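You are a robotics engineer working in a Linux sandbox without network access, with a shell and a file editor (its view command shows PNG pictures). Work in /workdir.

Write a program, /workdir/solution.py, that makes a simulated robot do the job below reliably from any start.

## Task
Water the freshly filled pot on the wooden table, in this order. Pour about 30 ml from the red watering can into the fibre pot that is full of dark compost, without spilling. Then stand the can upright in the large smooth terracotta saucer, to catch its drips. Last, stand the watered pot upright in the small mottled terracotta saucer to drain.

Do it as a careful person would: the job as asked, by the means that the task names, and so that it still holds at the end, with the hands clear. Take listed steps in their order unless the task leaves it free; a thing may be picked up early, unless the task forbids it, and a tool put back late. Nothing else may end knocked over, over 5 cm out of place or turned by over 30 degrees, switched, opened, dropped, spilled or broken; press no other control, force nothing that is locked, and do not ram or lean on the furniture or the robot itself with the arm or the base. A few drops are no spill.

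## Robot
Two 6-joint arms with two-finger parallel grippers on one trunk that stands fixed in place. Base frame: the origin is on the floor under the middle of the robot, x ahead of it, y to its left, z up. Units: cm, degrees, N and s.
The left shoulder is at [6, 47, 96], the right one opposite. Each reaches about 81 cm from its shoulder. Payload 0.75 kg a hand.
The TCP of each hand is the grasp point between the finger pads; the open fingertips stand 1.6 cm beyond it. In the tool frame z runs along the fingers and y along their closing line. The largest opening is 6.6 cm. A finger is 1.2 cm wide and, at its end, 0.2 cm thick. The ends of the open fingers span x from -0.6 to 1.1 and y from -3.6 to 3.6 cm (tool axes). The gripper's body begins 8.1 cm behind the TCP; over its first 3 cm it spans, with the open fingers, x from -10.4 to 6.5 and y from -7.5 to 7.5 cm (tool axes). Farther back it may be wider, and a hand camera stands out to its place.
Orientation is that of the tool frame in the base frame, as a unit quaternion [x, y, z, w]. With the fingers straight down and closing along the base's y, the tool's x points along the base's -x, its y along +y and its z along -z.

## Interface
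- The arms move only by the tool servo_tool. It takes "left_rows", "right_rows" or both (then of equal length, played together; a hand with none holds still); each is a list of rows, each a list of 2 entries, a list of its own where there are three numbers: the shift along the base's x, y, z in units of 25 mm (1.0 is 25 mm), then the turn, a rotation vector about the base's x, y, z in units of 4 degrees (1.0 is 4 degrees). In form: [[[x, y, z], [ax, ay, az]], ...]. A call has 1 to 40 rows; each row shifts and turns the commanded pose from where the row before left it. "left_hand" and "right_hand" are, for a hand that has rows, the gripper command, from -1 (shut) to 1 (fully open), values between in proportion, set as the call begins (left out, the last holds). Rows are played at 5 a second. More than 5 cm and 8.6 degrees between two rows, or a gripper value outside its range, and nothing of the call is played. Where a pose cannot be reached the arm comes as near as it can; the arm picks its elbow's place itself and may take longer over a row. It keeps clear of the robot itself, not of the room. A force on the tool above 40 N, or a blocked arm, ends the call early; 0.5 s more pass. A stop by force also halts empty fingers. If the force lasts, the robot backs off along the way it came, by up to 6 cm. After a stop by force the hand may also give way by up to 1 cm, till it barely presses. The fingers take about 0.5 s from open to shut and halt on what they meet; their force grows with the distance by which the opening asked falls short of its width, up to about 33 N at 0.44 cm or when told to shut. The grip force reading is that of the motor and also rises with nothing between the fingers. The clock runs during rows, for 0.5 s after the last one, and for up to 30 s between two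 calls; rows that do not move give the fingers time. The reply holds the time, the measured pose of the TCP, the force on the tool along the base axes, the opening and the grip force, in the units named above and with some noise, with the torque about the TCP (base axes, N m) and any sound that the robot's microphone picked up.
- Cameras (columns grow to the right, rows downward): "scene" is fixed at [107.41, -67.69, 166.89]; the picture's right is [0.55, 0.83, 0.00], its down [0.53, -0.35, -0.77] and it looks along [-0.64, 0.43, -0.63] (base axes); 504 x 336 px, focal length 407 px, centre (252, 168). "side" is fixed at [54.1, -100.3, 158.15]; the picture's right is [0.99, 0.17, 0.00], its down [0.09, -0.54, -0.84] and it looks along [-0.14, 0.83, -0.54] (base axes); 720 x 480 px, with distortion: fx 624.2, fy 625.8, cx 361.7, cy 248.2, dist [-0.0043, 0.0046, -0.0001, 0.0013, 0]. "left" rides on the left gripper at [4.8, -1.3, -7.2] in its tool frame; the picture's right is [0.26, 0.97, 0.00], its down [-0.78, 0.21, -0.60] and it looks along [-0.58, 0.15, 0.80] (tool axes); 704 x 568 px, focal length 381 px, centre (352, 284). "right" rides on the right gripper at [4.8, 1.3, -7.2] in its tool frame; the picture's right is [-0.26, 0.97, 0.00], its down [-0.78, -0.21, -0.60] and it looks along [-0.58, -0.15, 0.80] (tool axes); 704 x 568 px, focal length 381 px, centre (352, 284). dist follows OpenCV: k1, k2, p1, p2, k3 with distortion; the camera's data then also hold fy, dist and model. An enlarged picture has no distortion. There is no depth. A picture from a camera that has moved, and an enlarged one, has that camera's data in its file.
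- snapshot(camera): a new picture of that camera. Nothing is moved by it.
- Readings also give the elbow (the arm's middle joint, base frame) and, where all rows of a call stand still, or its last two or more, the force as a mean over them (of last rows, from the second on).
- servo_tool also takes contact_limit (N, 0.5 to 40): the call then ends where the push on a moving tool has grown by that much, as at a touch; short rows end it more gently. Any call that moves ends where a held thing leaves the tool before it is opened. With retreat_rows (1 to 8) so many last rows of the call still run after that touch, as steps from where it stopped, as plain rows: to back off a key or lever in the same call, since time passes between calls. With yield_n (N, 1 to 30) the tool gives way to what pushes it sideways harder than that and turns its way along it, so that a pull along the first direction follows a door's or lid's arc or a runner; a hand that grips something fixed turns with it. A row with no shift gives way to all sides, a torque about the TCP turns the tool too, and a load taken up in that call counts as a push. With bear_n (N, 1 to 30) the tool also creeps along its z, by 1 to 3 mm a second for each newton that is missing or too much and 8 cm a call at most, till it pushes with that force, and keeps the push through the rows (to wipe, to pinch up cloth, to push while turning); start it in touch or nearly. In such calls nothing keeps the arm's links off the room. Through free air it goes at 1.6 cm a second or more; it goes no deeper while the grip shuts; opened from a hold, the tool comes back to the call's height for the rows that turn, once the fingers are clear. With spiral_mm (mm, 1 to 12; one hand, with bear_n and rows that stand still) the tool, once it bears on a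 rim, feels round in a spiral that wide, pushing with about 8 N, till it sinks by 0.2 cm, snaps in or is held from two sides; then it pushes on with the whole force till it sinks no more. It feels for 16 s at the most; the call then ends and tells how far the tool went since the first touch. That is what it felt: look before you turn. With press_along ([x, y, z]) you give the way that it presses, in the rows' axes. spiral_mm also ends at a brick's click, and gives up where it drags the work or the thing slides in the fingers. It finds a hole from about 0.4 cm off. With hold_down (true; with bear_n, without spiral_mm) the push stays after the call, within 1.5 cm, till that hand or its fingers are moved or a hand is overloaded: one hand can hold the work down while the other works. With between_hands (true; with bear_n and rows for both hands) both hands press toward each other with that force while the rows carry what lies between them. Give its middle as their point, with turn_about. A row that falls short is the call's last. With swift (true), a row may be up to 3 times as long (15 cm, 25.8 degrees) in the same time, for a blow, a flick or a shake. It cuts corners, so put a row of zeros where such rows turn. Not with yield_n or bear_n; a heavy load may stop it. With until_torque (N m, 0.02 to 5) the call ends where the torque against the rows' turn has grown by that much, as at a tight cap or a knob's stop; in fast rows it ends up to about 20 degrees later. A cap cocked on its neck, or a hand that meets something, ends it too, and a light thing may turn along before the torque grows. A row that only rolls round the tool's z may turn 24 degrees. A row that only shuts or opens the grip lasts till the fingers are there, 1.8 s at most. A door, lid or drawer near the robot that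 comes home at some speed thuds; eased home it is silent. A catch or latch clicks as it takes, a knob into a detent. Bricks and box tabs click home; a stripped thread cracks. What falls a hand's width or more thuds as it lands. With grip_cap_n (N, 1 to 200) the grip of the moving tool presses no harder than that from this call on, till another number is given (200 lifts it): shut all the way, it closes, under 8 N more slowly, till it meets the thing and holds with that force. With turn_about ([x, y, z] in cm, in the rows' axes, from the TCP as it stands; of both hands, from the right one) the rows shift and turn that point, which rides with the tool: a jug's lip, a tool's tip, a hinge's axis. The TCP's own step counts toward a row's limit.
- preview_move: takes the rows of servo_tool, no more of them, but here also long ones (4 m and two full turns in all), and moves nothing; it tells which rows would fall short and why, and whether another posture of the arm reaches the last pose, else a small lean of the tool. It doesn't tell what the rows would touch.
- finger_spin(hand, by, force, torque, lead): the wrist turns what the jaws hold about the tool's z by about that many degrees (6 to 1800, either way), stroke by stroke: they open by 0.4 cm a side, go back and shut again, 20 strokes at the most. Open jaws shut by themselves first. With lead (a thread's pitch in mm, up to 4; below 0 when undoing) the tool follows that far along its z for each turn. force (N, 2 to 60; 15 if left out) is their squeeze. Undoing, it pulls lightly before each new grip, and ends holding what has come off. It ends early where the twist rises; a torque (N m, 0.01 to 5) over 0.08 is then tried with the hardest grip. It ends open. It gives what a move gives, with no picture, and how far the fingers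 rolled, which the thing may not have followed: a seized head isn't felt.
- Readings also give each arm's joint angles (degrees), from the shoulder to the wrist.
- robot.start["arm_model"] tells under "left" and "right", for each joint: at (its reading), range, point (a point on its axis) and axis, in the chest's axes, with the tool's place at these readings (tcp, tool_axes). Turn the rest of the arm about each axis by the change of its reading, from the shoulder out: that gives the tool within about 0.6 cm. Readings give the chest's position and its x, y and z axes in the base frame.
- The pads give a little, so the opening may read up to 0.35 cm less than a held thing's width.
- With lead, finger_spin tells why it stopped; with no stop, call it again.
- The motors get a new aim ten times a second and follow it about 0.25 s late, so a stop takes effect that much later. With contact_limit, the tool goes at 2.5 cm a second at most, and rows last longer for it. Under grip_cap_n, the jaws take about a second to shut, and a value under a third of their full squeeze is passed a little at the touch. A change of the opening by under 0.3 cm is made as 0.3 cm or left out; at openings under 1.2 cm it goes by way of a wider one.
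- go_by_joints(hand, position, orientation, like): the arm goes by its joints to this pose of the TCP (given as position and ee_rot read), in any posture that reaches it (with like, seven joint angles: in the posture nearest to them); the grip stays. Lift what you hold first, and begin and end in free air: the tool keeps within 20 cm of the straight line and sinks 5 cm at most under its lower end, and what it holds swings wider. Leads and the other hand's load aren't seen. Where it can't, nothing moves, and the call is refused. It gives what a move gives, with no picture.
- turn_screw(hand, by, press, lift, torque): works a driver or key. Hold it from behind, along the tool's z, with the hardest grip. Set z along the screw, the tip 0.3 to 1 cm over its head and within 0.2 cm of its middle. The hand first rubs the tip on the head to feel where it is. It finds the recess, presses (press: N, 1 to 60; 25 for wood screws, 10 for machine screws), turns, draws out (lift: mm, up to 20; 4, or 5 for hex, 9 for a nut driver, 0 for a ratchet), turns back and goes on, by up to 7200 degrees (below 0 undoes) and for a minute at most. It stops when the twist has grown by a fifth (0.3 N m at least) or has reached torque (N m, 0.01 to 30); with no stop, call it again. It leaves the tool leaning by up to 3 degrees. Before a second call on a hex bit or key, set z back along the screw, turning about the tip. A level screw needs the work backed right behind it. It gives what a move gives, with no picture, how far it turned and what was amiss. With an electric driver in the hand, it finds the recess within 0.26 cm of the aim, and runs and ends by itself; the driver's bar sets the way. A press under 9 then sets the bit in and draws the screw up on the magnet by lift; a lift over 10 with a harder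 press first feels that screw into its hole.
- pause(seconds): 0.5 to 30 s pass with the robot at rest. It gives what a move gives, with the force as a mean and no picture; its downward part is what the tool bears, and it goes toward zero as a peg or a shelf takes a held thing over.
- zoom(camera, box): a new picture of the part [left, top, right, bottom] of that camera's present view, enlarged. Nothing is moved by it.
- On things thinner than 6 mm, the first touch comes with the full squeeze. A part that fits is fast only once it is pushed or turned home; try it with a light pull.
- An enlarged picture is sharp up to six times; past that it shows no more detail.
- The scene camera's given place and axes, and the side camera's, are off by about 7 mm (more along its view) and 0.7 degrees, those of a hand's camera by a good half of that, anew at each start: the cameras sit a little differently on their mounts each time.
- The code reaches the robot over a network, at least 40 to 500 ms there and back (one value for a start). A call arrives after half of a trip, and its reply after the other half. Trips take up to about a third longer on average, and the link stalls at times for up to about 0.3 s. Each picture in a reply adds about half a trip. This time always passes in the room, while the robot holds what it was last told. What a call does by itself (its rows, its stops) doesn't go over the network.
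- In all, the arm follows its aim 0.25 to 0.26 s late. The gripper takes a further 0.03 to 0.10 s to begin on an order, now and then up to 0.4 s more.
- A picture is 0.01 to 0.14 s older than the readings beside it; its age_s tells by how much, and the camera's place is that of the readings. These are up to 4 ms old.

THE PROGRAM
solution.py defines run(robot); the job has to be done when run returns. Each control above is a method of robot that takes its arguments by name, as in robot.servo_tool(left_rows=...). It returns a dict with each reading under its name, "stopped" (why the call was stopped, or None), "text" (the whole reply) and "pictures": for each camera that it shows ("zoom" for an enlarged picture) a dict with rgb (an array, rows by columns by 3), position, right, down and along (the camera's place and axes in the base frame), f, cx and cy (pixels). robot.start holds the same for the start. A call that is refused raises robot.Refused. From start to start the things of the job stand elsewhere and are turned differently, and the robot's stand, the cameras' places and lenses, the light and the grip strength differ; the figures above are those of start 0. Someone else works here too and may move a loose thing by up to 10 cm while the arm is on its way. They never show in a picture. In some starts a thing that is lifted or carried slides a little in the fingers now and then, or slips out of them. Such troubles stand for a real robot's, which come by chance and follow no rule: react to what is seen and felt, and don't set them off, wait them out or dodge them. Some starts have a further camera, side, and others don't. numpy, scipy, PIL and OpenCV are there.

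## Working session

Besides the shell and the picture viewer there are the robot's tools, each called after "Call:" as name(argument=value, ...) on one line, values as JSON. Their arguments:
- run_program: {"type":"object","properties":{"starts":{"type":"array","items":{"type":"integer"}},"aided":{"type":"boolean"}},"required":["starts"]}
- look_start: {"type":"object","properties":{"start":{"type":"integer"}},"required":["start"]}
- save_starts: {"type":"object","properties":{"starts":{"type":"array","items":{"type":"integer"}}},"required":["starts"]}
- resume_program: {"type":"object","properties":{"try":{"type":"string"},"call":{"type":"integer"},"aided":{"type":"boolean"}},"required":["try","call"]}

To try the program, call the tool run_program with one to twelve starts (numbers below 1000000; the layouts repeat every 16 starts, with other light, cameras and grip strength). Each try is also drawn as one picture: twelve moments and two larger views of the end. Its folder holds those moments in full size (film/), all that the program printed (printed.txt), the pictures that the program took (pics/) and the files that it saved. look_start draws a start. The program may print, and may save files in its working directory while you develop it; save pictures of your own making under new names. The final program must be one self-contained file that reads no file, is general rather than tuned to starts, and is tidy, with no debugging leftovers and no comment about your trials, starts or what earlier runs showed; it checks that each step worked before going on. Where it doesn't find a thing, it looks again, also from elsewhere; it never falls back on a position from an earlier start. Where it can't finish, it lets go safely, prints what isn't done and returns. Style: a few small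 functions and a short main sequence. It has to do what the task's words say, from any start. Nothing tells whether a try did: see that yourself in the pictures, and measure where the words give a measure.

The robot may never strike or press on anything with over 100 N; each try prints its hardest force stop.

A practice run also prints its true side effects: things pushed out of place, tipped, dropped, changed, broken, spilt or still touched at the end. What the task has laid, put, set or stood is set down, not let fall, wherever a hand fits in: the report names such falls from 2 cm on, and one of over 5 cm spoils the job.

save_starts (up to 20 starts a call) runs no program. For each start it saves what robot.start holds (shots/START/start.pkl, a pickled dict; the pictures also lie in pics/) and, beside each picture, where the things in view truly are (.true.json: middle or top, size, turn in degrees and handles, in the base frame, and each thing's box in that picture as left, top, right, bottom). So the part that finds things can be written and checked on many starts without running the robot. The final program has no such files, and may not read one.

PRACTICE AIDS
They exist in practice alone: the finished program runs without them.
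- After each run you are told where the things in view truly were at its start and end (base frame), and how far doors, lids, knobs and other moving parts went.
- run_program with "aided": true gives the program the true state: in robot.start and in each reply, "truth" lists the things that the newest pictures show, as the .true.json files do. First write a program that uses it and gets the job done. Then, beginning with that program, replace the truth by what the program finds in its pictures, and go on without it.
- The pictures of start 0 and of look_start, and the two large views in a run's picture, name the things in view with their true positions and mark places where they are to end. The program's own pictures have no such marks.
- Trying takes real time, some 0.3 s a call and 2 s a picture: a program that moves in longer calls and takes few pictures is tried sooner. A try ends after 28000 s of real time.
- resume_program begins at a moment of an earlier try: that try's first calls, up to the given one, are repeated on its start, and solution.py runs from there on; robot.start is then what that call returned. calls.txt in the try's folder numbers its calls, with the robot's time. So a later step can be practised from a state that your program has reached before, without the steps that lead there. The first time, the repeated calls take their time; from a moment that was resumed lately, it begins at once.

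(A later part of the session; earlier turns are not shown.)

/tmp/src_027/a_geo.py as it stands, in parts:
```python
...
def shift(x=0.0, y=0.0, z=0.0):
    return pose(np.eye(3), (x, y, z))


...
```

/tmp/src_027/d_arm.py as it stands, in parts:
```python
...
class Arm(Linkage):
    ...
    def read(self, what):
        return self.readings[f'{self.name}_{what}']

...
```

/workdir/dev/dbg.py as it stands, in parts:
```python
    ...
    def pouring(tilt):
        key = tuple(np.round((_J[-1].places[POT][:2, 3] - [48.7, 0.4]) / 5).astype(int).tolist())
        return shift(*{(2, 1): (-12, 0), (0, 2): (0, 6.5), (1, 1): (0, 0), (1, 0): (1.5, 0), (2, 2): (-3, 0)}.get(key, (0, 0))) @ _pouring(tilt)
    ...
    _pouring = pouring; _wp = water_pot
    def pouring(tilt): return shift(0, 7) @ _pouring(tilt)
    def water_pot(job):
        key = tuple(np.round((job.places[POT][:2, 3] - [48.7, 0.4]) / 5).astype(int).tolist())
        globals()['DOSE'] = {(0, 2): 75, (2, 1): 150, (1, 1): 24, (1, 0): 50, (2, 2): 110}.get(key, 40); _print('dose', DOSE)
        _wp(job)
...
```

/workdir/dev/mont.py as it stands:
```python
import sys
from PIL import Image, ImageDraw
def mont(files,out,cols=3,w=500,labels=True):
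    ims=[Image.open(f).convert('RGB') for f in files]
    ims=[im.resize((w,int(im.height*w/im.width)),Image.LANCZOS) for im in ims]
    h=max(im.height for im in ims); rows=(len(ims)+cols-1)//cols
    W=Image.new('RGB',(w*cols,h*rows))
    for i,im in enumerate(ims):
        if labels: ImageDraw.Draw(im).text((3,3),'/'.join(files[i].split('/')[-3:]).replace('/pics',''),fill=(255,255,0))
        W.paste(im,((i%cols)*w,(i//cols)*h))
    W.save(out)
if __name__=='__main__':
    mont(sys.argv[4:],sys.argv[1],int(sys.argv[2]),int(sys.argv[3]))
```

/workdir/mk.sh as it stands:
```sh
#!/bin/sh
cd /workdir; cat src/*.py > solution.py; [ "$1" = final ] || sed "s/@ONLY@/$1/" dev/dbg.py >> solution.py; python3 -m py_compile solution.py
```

Call:
run_program(starts=[123,131,132,146,128])

```text
start 123: the program ran to its end; ended at 300 s after 125 calls; force stops 0; side effects: spilled 17 ml or g; something was spilt; picture: runs/031_start123/film.png
truly, at the start (base frame, cm): small watering can middle [54.3, -14.9, 93.3], turned -103.0 degrees; filled fibre pot middle [48.7, 10.4, 89.5], turned 136.0 degrees; plant saucer middle [37.2, -19.2, 86.4], turned -85.0 degrees; plant saucer middle [52.5, 28.2, 86.0], turned -101.0 degrees; wooden plant label middle [37.9, 24.6, 85.7], turned 165.0 degrees; wooden plant label middle [38.0, 24.6, 85.5], turned 165.0 degrees; wooden plant label middle [37.9, 24.6, 85.3], turned 165.0 degrees; plant mister middle [40.0, -83.0, 96.2], turned 30.0 degrees; wooden plant label middle [37.9, 24.6, 85.1], turned 166.0 degrees; wooden pot tamper middle [37.0, 40.0, 88.3], turned 90.0 degrees; bamboo tray middle [51.6, 10.4, 86.1], turned 92.0 degrees; empty fibre pot middle [37.5, 50.0, 87.9], turned 150.0 degrees;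 bowl of vermiculite middle [57.0, -80.0, 87.5], turned 90.0 degrees; steel seed scoop middle [55.5, 38.5, 85.4], turned -5.0 degrees
truly, at the end (base frame, cm): small watering can middle [53.9, -15.4, 93.3], turned -105.0 degrees; filled fibre pot middle [48.7, 10.4, 89.5], turned 136.0 degrees; plant saucer middle [37.2, -19.2, 86.4], turned -85.0 degrees; plant saucer middle [52.5, 28.2, 86.0], turned -101.0 degrees; wooden pot tamper middle [37.0, 40.0, 88.3], turned 90.0 degrees; empty fibre pot middle [37.5, 50.0, 87.9], turned 150.0 degrees; wooden plant label middle [37.9, 24.6, 85.7], turned 165.0 degrees; wooden plant label middle [38.0, 24.6, 85.5], turned 165.0 degrees; wooden plant label middle [37.9, 24.6, 85.3], turned 165.0 degrees; wooden plant label middle [37.9, 24.6, 85.1], turned 166.0 degrees; kitchen roll middle [41.0, 66.0, 96.5], turned 90.0 degrees; lid middle [51.5, 57.5, 90.6], turned 90.0 degrees; steel seed scoop middle [55.5, 38.5, 85.4], turned -5.0 degrees; empty fibre pot middle [61.5, -35.0, 87.9], turned 130.0 degrees; jar of coriander seed middle [51.5, 57.5, 87.9], turned 90.0 degrees
dose 75
 299.3 Done: 75 ml poured, and the can and the pot stand in their saucers.

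start 131: the program ran to its end; ended at 435 s after 206 calls; force stops 0; side effects: spilled 94 ml or g; something was spilt; picture: runs/031_start131/film.png
truly, at the start (base frame, cm): small watering can middle [62.0, -25.3, 93.3], turned 90.0 degrees; filled fibre pot middle [58.7, 5.5, 89.5], turned 136.0 degrees; plant saucer middle [46.9, -25.2, 86.4], turned 77.0 degrees; plant saucer middle [61.5, 24.6, 86.0], turned 8.0 degrees; wooden plant label middle [47.9, 19.6, 85.7], turned 165.0 degrees; wooden plant label middle [48.0, 19.6, 85.5], turned 165.0 degrees; wooden plant label middle [47.9, 19.6, 85.3], turned 165.0 degrees; wooden plant label middle [47.9, 19.6, 85.1], turned 166.0 degrees; plant mister middle [50.0, -88.0, 96.2], turned 30.0 degrees; wooden pot tamper middle [47.0, 35.0, 88.3], turned 90.0 degrees; bamboo tray middle [61.6, 5.5, 86.1], turned 92.0 degrees
truly, at the end (base frame, cm): small watering can middle [62.4, -27.0, 93.3], turned 90.0 degrees; filled fibre pot middle [58.7, 5.5, 89.5], turned 136.0 degrees; plant saucer middle [46.9, -25.2, 86.4], turned 77.0 degrees; plant saucer middle [61.5, 24.6, 86.0], turned 8.0 degrees; wooden pot tamper middle [47.0, 35.0, 88.3], turned 90.0 degrees; empty fibre pot middle [47.5, 45.0, 87.9], turned 150.0 degrees; kitchen roll middle [51.0, 61.0, 96.5], turned 90.0 degrees; wooden plant label middle [47.9, 19.6, 85.7], turned 165.0 degrees; wooden plant label middle [48.0, 19.6, 85.5], turned 165.0 degrees; wooden plant label middle [47.9, 19.6, 85.3], turned 165.0 degrees; wooden plant label middle [47.9, 19.6, 85.1], turned 166.0 degrees; lid middle [61.5, 52.5, 90.6], turned 90.0 degrees; jar of coriander seed middle [61.5, 52.5, 87.9], turned 90.0 degrees
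dose 150
 254.8 Setback: the water does not flow.
dose 150
 434.4 Done: 149 ml poured, and the can and the pot stand in their saucers.

start 132: the program ran to its end; ended at 167 s after 104 calls; force stops 0; side effects: spilled 9 ml or g; something was spilt; picture: runs/031_start132/film.png
truly, at the start (base frame, cm): small watering can middle [57.0, -25.3, 93.3], turned 90.0 degrees; filled fibre pot middle [53.7, 5.4, 89.5], turned 136.0 degrees; plant saucer middle [42.4, -19.8, 86.4], turned 99.0 degrees; plant saucer middle [60.2, 25.3, 86.0], turned 92.0 degrees; wooden plant label middle [42.9, 19.6, 85.7], turned 165.0 degrees; wooden plant label middle [43.0, 19.6, 85.5], turned 165.0 degrees; wooden plant label middle [42.9, 19.6, 85.3], turned 165.0 degrees; wooden plant label middle [42.9, 19.6, 85.1], turned 166.0 degrees; plant mister middle [45.0, -88.0, 96.2], turned 30.0 degrees; wooden pot tamper middle [42.0, 35.0, 88.3], turned 90.0 degrees; bamboo tray middle [56.6, 5.4, 86.1], turned 92.0 degrees; empty fibre pot middle [42.5, 45.0, 87.9], turned 150.0 degrees
truly, at the end (base frame, cm): small watering can middle [57.7, -25.7, 93.3], turned 91.0 degrees; filled fibre pot middle [53.7, 5.4, 89.5], turned 136.0 degrees; plant saucer middle [42.4, -19.8, 86.4], turned 99.0 degrees; plant saucer middle [60.2, 25.3, 86.0], turned 92.0 degrees; wooden pot tamper middle [42.0, 35.0, 88.3], turned 90.0 degrees; empty fibre pot middle [42.5, 45.0, 87.9], turned 150.0 degrees; kitchen roll middle [46.0, 61.0, 96.5], turned 90.0 degrees; wooden plant label middle [42.9, 19.6, 85.7], turned 165.0 degrees; wooden plant label middle [43.0, 19.6, 85.5], turned 165.0 degrees; wooden plant label middle [42.9, 19.6, 85.3], turned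 165.0 degrees; wooden plant label middle [42.9, 19.6, 85.1], turned 166.0 degrees; lid middle [56.5, 52.5, 90.6], turned 90.0 degrees; jar of coriander seed middle [56.5, 52.5, 87.9], turned 90.0 degrees; steel seed scoop middle [60.5, 33.5, 85.4], turned -5.0 degrees; empty fibre pot middle [66.5, -40.0, 87.9], turned 130.0 degrees
dose 24
 166.9 Done: 24 ml poured, and the can and the pot stand in their saucers.

start 146: the program ran to its end; ended at 244 s after 118 calls; force stops 0; side effects: spilled 16 ml or g; something was spilt; picture: runs/031_start146/film.png
truly, at the start (base frame, cm): small watering can middle [66.9, -24.9, 93.3], turned -85.0 degrees; filled fibre pot middle [53.7, 0.5, 89.5], turned 136.0 degrees; plant saucer middle [42.4, -20.1, 86.4], turned 164.0 degrees; plant saucer middle [57.3, 19.3, 86.0], turned -164.0 degrees; wooden plant label middle [42.9, 14.6, 85.7], turned 165.0 degrees; wooden plant label middle [43.0, 14.6, 85.5], turned 165.0 degrees; wooden plant label middle [42.9, 14.6, 85.3], turned 165.0 degrees; wooden plant label middle [42.9, 14.6, 85.1], turned 166.0 degrees; plant mister trigger middle [42.4, -94.5, 103.0], turned to -0.0 degrees (shut 0.0, open 20.0); wooden pot tamper middle [42.0, 30.0, 88.3], turned 90.0 degrees; plant mister middle [45.0, -93.0, 96.2], turned 30.0 degrees; empty fibre pot middle [42.5, 40.0, 87.9], turned 150.0 degrees; bamboo tray middle [56.6, 0.5, 86.1], turned 92.0 degrees
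truly, at the end (base frame, cm): small watering can middle [67.0, -25.4, 93.3], turned -86.0 degrees; filled fibre pot middle [53.7, 0.5, 89.5], turned 136.0 degrees; plant saucer middle [42.4, -20.1, 86.4], turned 164.0 degrees; plant saucer middle [57.3, 19.3, 86.0], turned -164.0 degrees; kitchen roll middle [46.0, 56.0, 96.5], turned 90.0 degrees; empty fibre pot middle [42.5, 40.0, 87.9], turned 150.0 degrees; wooden pot tamper middle [42.0, 30.0, 88.3], turned 90.0 degrees; lid middle [56.5, 47.5, 90.6], turned 90.0 degrees; jar of coriander seed middle [56.5, 47.5, 87.9], turned 90.0 degrees; wooden plant label middle [42.9, 14.6, 85.7], turned 165.0 degrees; wooden plant label middle [43.0, 14.6, 85.5], turned 165.0 degrees; wooden plant label middle [42.9, 14.6, 85.3], turned 165.0 degrees; wooden plant label middle [42.9, 14.6, 85.1], turned 166.0 degrees; steel seed scoop middle [60.5, 28.5, 85.4], turned -5.0 degrees; empty fibre pot middle [66.5, -45.0, 87.9], turned 130.0 degrees
truly, parts that move: plant mister trigger turns from 0 (shut) to 20 (open) degrees: -0 at the start, -0 to -0 on the way, -0 at the end
dose 50
 244.1 Done: 48 ml poured, and the can and the pot stand in their saucers.

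start 128: the program ran to its end; ended at 240 s after 131 calls; force stops 0; side effects: spilled 60 ml or g; something was spilt; picture: runs/031_start128/film.png
truly, at the start (base frame, cm): small watering can middle [66.8, -15.3, 93.3], turned -114.0 degrees; filled fibre pot middle [58.7, 10.5, 89.5], turned 136.0 degrees; plant saucer middle [46.1, -28.2, 86.4], turned -178.0 degrees; plant saucer middle [58.6, 27.7, 86.0], turned -180.0 degrees; plant mister trigger middle [47.4, -84.5, 103.0], turned to -0.0 degrees (shut 0.0, open 20.0); wooden plant label middle [47.9, 24.6, 85.7], turned 165.0 degrees; wooden plant label middle [48.0, 24.6, 85.5], turned 165.0 degrees; wooden plant label middle [47.9, 24.6, 85.3], turned 165.0 degrees; wooden plant label middle [47.9, 24.6, 85.1], turned 166.0 degrees; plant mister middle [50.0, -83.0, 96.2], turned 30.0 degrees; wooden pot tamper middle [47.0, 40.0, 88.3], turned 90.0 degrees; bamboo tray middle [61.6, 10.5, 86.1], turned 92.0 degrees; empty fibre pot middle [47.5, 50.0, 87.9], turned 150.0 degrees
truly, at the end (base frame, cm): small watering can middle [67.0, -15.6, 93.3], turned -114.0 degrees; filled fibre pot middle [58.7, 10.5, 89.5], turned 136.0 degrees; plant saucer middle [46.1, -28.2, 86.4], turned -178.0 degrees; plant saucer middle [58.6, 27.7, 86.0], turned -180.0 degrees; wooden pot tamper middle [47.0, 40.0, 88.3], turned 90.0 degrees; empty fibre pot middle [47.5, 50.0, 87.9], turned 150.0 degrees; wooden plant label middle [47.9, 24.6, 85.7], turned 165.0 degrees; wooden plant label middle [48.0, 24.6, 85.5], turned 165.0 degrees; wooden plant label middle [47.9, 24.6, 85.3], turned 165.0 degrees; wooden plant label middle [47.9, 24.6, 85.1], turned 166.0 degrees
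truly, parts that move: plant mister trigger turns from 0 (shut) to 20 (open) degrees: -0 at the start, -0 to -0 on the way, -0 at the end
dose 110
 240.1 Done: 113 ml poured, and the can and the pot stand in their saucers.
```

```bash
cd /workdir; ls runs/031_start123/film; for s in 123 131 132 146 128; do echo $s; grep -E "burst|steady" runs/031_start$s/log.txt | cut -c1-90; done
```

```text
00_0s.png
01_7s.png
02_20s.png
03_47s.png
04_61s.png
05_79s.png
06_99s.png
07_133s.png
08_165s.png
09_211s.png
10_255s.png
11_300s.png
123
  91.9 steady_volume 258.8 lip [-2.21  7.08 10.39]
 109.3 burst rest 24.6 tilt 33.5 s 1.77 poured~ 13.0
 109.3 steady_volume 252.8 lip [-2.6   7.17  9.78]
 121.4 burst rest 24.6 tilt 33.7 s 3.00 poured~ 15.6
 121.4 steady_volume 247.5 lip [-2.35  7.03 10.  ]
 133.0 burst rest 24.6 tilt 33.9 s 3.00 poured~ 16.6
 133.0 steady_volume 245.6 lip [-2.41  6.93  9.71]
 146.1 burst rest 24.6 tilt 34.0 s 3.00 poured~ 18.5
 146.1 steady_volume 236.0 lip [-2.48  7.01 10.02]
 164.8 burst rest 24.6 tilt 34.3 s 3.00 poured~ 32.4
 164.8 steady_volume 228.7 lip [-2.32  7.06  9.71]
 175.8 burst rest 24.6 tilt 34.6 s 3.00 poured~ 37.5
 175.8 steady_volume 221.8 lip [-2.38  6.95 10.  ]
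 187.6 burst rest 24.6 tilt 34.8 s 3.00 poured~ 43.9
 187.6 steady_volume 212.4 lip [-2.35  7.18 10.08]
 198.9 burst rest 24.6 tilt 35.2 s 3.00 poured~ 55.9
 198.9 steady_volume 209.4 lip [-2.49  6.95  9.87]
 211.0 burst rest 24.6 tilt 35.3 s 3.00 poured~ 58.8
 211.0 steady_volume 201.4 lip [-2.49  6.9  10.05]
 229.0 burst rest 24.6 tilt 35.6 s 3.00 poured~ 65.5
 229.0 steady_volume 198.3 lip [-2.28  6.88  9.84]
 241.1 burst rest 24.6 tilt 35.7 s 3.00 poured~ 68.6
 241.1 steady_volume 190.9 lip [-2.34  7.05 10.17]
 252.6 burst rest 24.6 tilt 36.0 s 2.87 poured~ 75.0
 252.6 steady_volume 183.5 lip [-2.44  7.08 10.07]
131
  85.1 steady_volume 261.3 lip [-2.26  7.29 11.1 ]
 101.6 burst rest 24.5 tilt 33.4 s 1.77 poured~ 13.0
 101.6 steady_volume 262.2 lip [-2.27  7.12 10.35]
 110.9 burst rest 24.5 tilt 34.3 s 1.77 poured~ 12.1
 110.9 steady_volume 255.7 lip [-2.33  7.06 10.39]
 121.7 burst rest 24.5 tilt 34.5 s 3.00 poured~ 15.7
 121.7 steady_volume 245.7 lip [-2.31  6.98 10.42]
 131.9 burst rest 24.5 tilt 34.8 s 3.00 poured~ 25.6
 131.9 steady_volume 236.0 lip [-2.28  7.13 10.56]
 142.5 burst rest 24.5 tilt 35.2 s 3.00 poured~ 35.0
 142.5 steady_volume 227.2 lip [-2.45  7.04 10.6 ]
 153.4 burst rest 24.5 tilt 35.5 s 3.00 poured~ 42.8
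 153.4 steady_volume 216.3 lip [-2.34  7.06 10.64]
 164.0 burst rest 24.5 tilt 35.9 s 3.00 poured~ 55.8
 164.0 steady_volume 206.5 lip [-2.35  7.07 10.4 ]
 175.3 burst rest 24.5 tilt 36.3 s 3.00 poured~ 64.6
 175.3 steady_volume 197.8 lip [-2.41  7.   10.74]
 186.2 burst rest 24.5 tilt 36.6 s 3.00 poured~ 72.2
 186.2 steady_volume 190.7 lip [-2.36  7.16 10.64]
 196.5 burst rest 24.5 tilt 36.9 s 3.00 poured~ 77.6
 196.5 steady_volume 180.5 lip [-2.39  7.1  10.7 ]
 208.0 burst rest 24.5 tilt 37.3 s 3.00 poured~ 90.9
 208.0 steady_volume 172.1 lip [-2.29  7.14 10.63]
 219.2 burst rest 24.5 tilt 37.6 s 3.00 poured~ 97.6
 219.2 steady_volume 163.7 lip [-2.27  7.19 10.72]
 230.3 burst rest 24.5 tilt 38.0 s 3.00 poured~ 105.9
 230.3 steady_volume 153.7 lip [-2.23  7.16 10.69]
 241.0 burst rest 24.5 tilt 38.4 s 3.00 poured~ 117.6
 241.0 steady_volume 144.8 lip [-2.44  7.12 10.9 ]
 254.8 burst rest 24.5 tilt 38.8 s 3.00 poured~ 125.4
 254.8 steady_volume 135.9 lip [-2.47  7.17 11.  ]
 330.3 steady_volume 136.3 lip [-2.59  7.08  8.73]
 341.2 burst rest 29.3 tilt 38.3 s 1.77 poured~ 138.4
 341.2 steady_volume 136.8 lip [-2.35  7.11  9.53]
 359.9 burst rest 29.3 tilt 39.2 s 1.77 poured~ 137.9
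 359.9 steady_volume 129.1 lip [-2.59  7.    9.08]
 370.9 burst rest 29.3 tilt 39.6 s 3.00 poured~ 144.7
 370.9 steady_volume 119.1 lip [-2.46  7.05  9.16]
 380.8 burst rest 29.3 tilt 40.1 s 2.12 poured~ 150.0
 380.8 steady_volume 112.2 lip [-2.58  7.12  9.14]
132
  73.7 steady_volume 265.2 lip [-2.64  6.89  9.91]
  85.4 burst rest 24.4 tilt 33.3 s 1.77 poured~ 13.0
  85.4 steady_volume 264.6 lip [-2.43  6.74 10.46]
  94.1 burst rest 24.4 tilt 34.2 s 1.77 poured~ 13.6
  94.1 steady_volume 260.4 lip [-2.52  6.85 10.04]
 103.9 burst rest 24.4 tilt 34.3 s 3.00 poured~ 11.4
 103.9 steady_volume 251.4 lip [-2.52  6.78  9.95]
 114.3 burst rest 24.4 tilt 34.6 s 3.00 poured~ 22.8
 114.3 steady_volume 244.5 lip [-2.5   6.93  9.93]
 122.5 burst rest 24.4 tilt 34.9 s 1.23 poured~ 24.0
 122.5 steady_volume 240.8 lip [-2.58  7.03 10.14]
146
 101.8 steady_volume 260.4 lip [-2.29  7.15 10.21]
 113.5 burst rest 24.4 tilt 33.4 s 1.77 poured~ 13.0
 113.5 steady_volume 261.2 lip [-2.28  6.96 10.33]
 124.0 burst rest 24.4 tilt 34.3 s 1.77 poured~ 12.2
 124.0 steady_volume 256.5 lip [-2.47  7.1  10.26]
 135.5 burst rest 24.4 tilt 34.5 s 3.00 poured~ 11.5
 135.5 steady_volume 250.6 lip [-2.5   7.01 10.25]
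 149.1 burst rest 24.4 tilt 34.7 s 3.00 poured~ 15.6
 149.1 steady_volume 240.3 lip [-2.22  7.   10.4 ]
 159.9 burst rest 24.4 tilt 35.0 s 3.00 poured~ 30.5
 159.9 steady_volume 234.9 lip [-2.42  6.98 10.06]
 170.6 burst rest 24.4 tilt 35.2 s 3.00 poured~ 30.9
 170.6 steady_volume 225.2 lip [-2.37  7.19 10.27]
 183.7 burst rest 24.4 tilt 35.6 s 3.00 poured~ 44.9
 183.7 steady_volume 219.1 lip [-2.5   7.02 10.32]
 195.6 burst rest 24.4 tilt 35.8 s 3.00 poured~ 47.5
 195.6 steady_volume 212.3 lip [-2.45  7.01 10.36]
128
  70.3 steady_volume 250.8 lip [-2.39  7.22 10.16]
  82.3 burst rest 24.8 tilt 33.8 s 1.77 poured~ 13.0
  82.3 steady_volume 249.7 lip [-2.37  7.03 10.41]
  90.8 burst rest 24.8 tilt 34.7 s 1.77 poured~ 14.1
  90.8 steady_volume 243.8 lip [-2.47  7.05 10.16]
 100.8 burst rest 24.8 tilt 34.9 s 3.00 poured~ 16.2
 100.8 steady_volume 230.4 lip [-2.56  7.03 10.16]
 111.0 burst rest 24.8 tilt 35.4 s 2.90 poured~ 33.3
 111.0 steady_volume 219.0 lip [-2.46  7.04 10.47]
 120.8 burst rest 24.8 tilt 35.8 s 3.00 poured~ 43.6
 120.8 steady_volume 209.9 lip [-2.62  7.2  10.4 ]
 135.3 burst rest 24.8 tilt 36.1 s 3.00 poured~ 49.8
 135.3 steady_volume 195.9 lip [-2.46  6.9  10.25]
 145.3 burst rest 24.8 tilt 36.7 s 2.75 poured~ 67.8
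 145.3 steady_volume 185.1 lip [-2.62  7.   10.32]
 155.6 burst rest 24.8 tilt 37.1 s 3.00 poured~ 77.3
 155.6 steady_volume 172.8 lip [-2.58  7.01 10.35]
 168.0 burst rest 24.8 tilt 37.6 s 3.00 poured~ 90.3
 168.0 steady_volume 158.5 lip [-2.58  6.92 10.64]
 177.9 burst rest 24.8 tilt 38.2 s 2.70 poured~ 105.2
 177.9 steady_volume 149.7 lip [-2.5   7.1  10.56]
 191.9 burst rest 24.8 tilt 38.6 s 2.75 poured~ 110.0
 191.9 steady_volume 137.3 lip [-2.5   7.4  11.36]
```

View /workdir/runs/031_start123/film.png

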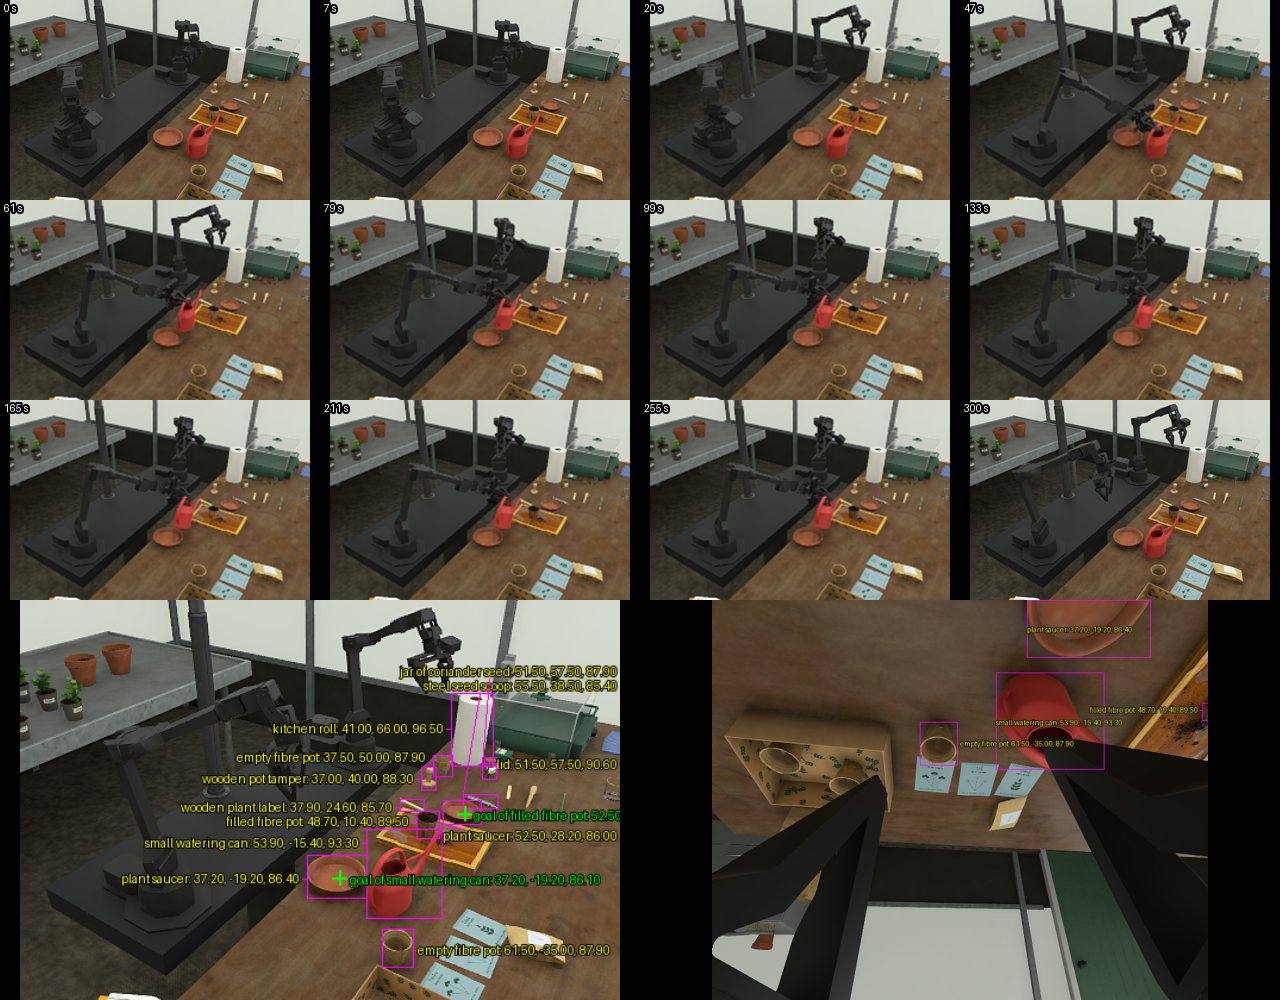

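```bash
cd /workdir; f=""; for s in 123 131 132 146 128; do l=$(grep -B1 water_volume runs/031_start$s/log.txt | grep -o 'see#[0-9]*' | tail -1 | cut -c5-); f="$f runs/031_start$s/v$(printf %03d $l)_raw.png"; done; echo $f; python3 dev/mont.py my/a.png 3 620 $f
```

```text
runs/031_start123/v074_raw.png runs/031_start131/v102_raw.png runs/031_start132/v052_raw.png runs/031_start146/v061_raw.png runs/031_start128/v069_raw.png
```

View /workdir/my/a.png

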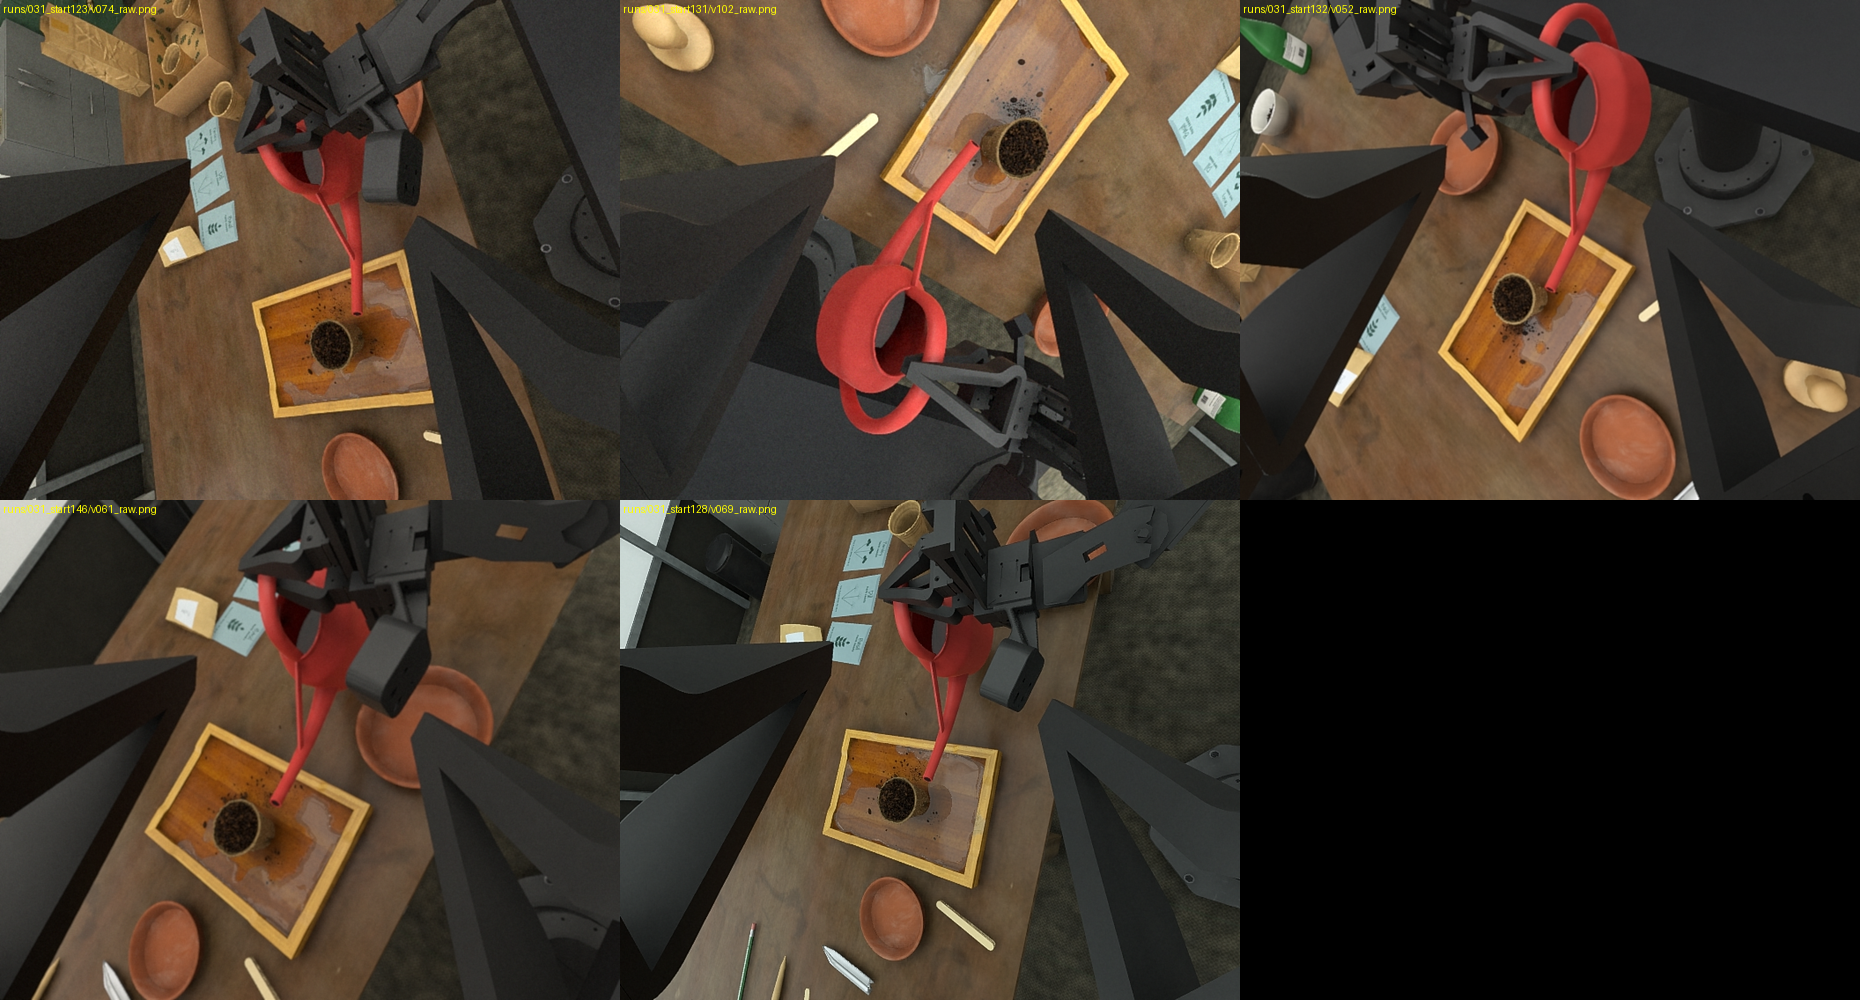

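```bash
cd /workdir; python3 - <<'E'
s=open('dev/dbg.py').read()
s=s.replace("def pouring(tilt): return shift(0, 7) @ _pouring(tilt)","def pouring(tilt): return shift(-14, 0) @ _pouring(tilt)")
s=s.replace("{(0, 2): 75, (2, 1): 150, (1, 1): 24, (1, 0): 50, (2, 2): 110}.get(key, 40)","30")
open('dev/dbg.py','w').write(s)
E
./mk.sh cal
```

```text
(no output)
```

Call:
run_program(starts=[131,132,125])

```text
start 131: the program ran to its end; ended at 178 s after 101 calls; force stops 0; side effects: spilled 30 ml or g; something was spilt; picture: runs/032_start131/film.png
truly, at the start (base frame, cm): small watering can middle [62.0, -25.3, 93.3], turned 90.0 degrees; filled fibre pot middle [58.7, 5.5, 89.5], turned 136.0 degrees; plant saucer middle [46.9, -25.2, 86.4], turned 77.0 degrees; plant saucer middle [61.5, 24.6, 86.0], turned 8.0 degrees; wooden plant label middle [47.9, 19.6, 85.7], turned 165.0 degrees; wooden plant label middle [48.0, 19.6, 85.5], turned 165.0 degrees; wooden plant label middle [47.9, 19.6, 85.3], turned 165.0 degrees; wooden plant label middle [47.9, 19.6, 85.1], turned 166.0 degrees; plant mister middle [50.0, -88.0, 96.2], turned 30.0 degrees; wooden pot tamper middle [47.0, 35.0, 88.3], turned 90.0 degrees; bamboo tray middle [61.6, 5.5, 86.1], turned 92.0 degrees
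truly, at the end (base frame, cm): small watering can middle [62.2, -26.7, 93.3], turned 91.0 degrees; filled fibre pot middle [58.7, 5.5, 89.5], turned 136.0 degrees; plant saucer middle [46.9, -25.2, 86.4], turned 77.0 degrees; plant saucer middle [61.5, 24.6, 86.0], turned 8.0 degrees; wooden pot tamper middle [47.0, 35.0, 88.3], turned 90.0 degrees; empty fibre pot middle [47.5, 45.0, 87.9], turned 150.0 degrees; kitchen roll middle [51.0, 61.0, 96.5], turned 90.0 degrees; wooden plant label middle [47.9, 19.6, 85.7], turned 165.0 degrees; wooden plant label middle [48.0, 19.6, 85.5], turned 165.0 degrees; wooden plant label middle [47.9, 19.6, 85.3], turned 165.0 degrees; wooden plant label middle [47.9, 19.6, 85.1], turned 166.0 degrees; lid middle [61.5, 52.5, 90.6], turned 90.0 degrees; jar of coriander seed middle [61.5, 52.5, 87.9], turned 90.0 degrees
dose 30
 177.7 Done: 29 ml poured, and the can and the pot stand in their saucers.

start 132: the program ran to its end; ended at 183 s after 114 calls; force stops 0; side effects: spilled 31 ml or g; something was spilt; picture: runs/032_start132/film.png
truly, at the start (base frame, cm): small watering can middle [57.0, -25.3, 93.3], turned 90.0 degrees; filled fibre pot middle [53.7, 5.4, 89.5], turned 136.0 degrees; plant saucer middle [42.4, -19.8, 86.4], turned 99.0 degrees; plant saucer middle [60.2, 25.3, 86.0], turned 92.0 degrees; wooden plant label middle [42.9, 19.6, 85.7], turned 165.0 degrees; wooden plant label middle [43.0, 19.6, 85.5], turned 165.0 degrees; wooden plant label middle [42.9, 19.6, 85.3], turned 165.0 degrees; wooden plant label middle [42.9, 19.6, 85.1], turned 166.0 degrees; plant mister middle [45.0, -88.0, 96.2], turned 30.0 degrees; wooden pot tamper middle [42.0, 35.0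, 88.3], turned 90.0 degrees; bamboo tray middle [56.6, 5.4, 86.1], turned 92.0 degrees; empty fibre pot middle [42.5, 45.0, 87.9], turned 150.0 degrees
truly, at the end (base frame, cm): small watering can middle [56.9, -24.6, 93.3], turned 90.0 degrees; filled fibre pot middle [53.7, 5.4, 89.5], turned 136.0 degrees; plant saucer middle [42.4, -19.8, 86.4], turned 99.0 degrees; plant saucer middle [60.2, 25.3, 86.0], turned 92.0 degrees; wooden pot tamper middle [42.0, 35.0, 88.3], turned 90.0 degrees; empty fibre pot middle [42.5, 45.0, 87.9], turned 150.0 degrees; kitchen roll middle [46.0, 61.0, 96.5], turned 90.0 degrees; wooden plant label middle [42.9, 19.6, 85.7], turned 165.0 degrees; wooden plant label middle [43.0, 19.6, 85.5], turned 165.0 degrees; wooden plant label middle [42.9, 19.6, 85.1], turned 166.0 degrees; lid middle [56.5, 52.5, 90.6], turned 90.0 degrees; jar of coriander seed middle [56.5, 52.5, 87.9], turned 90.0 degrees; steel seed scoop middle [60.5, 33.5, 85.4], turned -5.0 degrees; empty fibre pot middle [66.5, -40.0, 87.9], turned 130.0 degrees
dose 30
 183.3 Done: 30 ml poured, and the can and the pot stand in their saucers.

start 125: the program ran to its end; ended at 160 s after 101 calls; force stops 0; side effects: spilled 29 ml or g; something was spilt; picture: runs/032_start125/film.png
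truly, at the start (base frame, cm): small watering can middle [62.0, -25.3, 93.3], turned 90.0 degrees; filled fibre pot middle [58.7, 5.4, 89.5], turned 136.0 degrees; plant saucer middle [48.8, -22.6, 86.4], turned -1.0 degrees; plant saucer middle [60.0, 23.0, 86.0], turned 90.0 degrees; wooden plant label middle [47.9, 19.6, 85.7], turned 165.0 degrees; wooden plant label middle [48.0, 19.6, 85.5], turned 165.0 degrees; wooden plant label middle [47.9, 19.6, 85.3], turned 165.0 degrees; wooden plant label middle [47.9, 19.6, 85.1], turned 166.0 degrees; plant mister middle [50.0, -88.0, 96.2], turned 30.0 degrees; wooden pot tamper middle [47.0, 35.0, 88.3], turned 90.0 degrees; bamboo tray middle [61.6, 5.4, 86.1], turned 92.0 degrees
truly, at the end (base frame, cm): small watering can middle [61.8, -24.1, 93.3], turned 90.0 degrees; filled fibre pot middle [58.7, 5.4, 89.5], turned 136.0 degrees; plant saucer middle [48.8, -22.6, 86.4], turned -1.0 degrees; plant saucer middle [60.0, 23.0, 86.0], turned 90.0 degrees; wooden pot tamper middle [47.0, 35.0, 88.3], turned 90.0 degrees; empty fibre pot middle [47.5, 45.0, 87.9], turned 150.0 degrees; kitchen roll middle [51.0, 61.0, 96.5], turned 90.0 degrees; wooden plant label middle [47.9, 19.6, 85.7], turned 165.0 degrees; wooden plant label middle [48.0, 19.6, 85.5], turned 165.0 degrees; wooden plant label middle [47.9, 19.6, 85.3], turned 165.0 degrees; wooden plant label middle [47.9, 19.6, 85.1], turned 166.0 degrees; lid middle [61.5, 52.5, 90.6], turned 90.0 degrees; jar of coriander seed middle [61.5, 52.5, 87.9], turned 90.0 degrees; steel seed scoop middle [65.5, 33.5, 85.4], turned -5.0 degrees
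dose 30
 159.8 Done: 29 ml poured, and the can and the pot stand in their saucers.
```

```bash
cd /workdir; ./mk.sh
```

```text
(no output)
```

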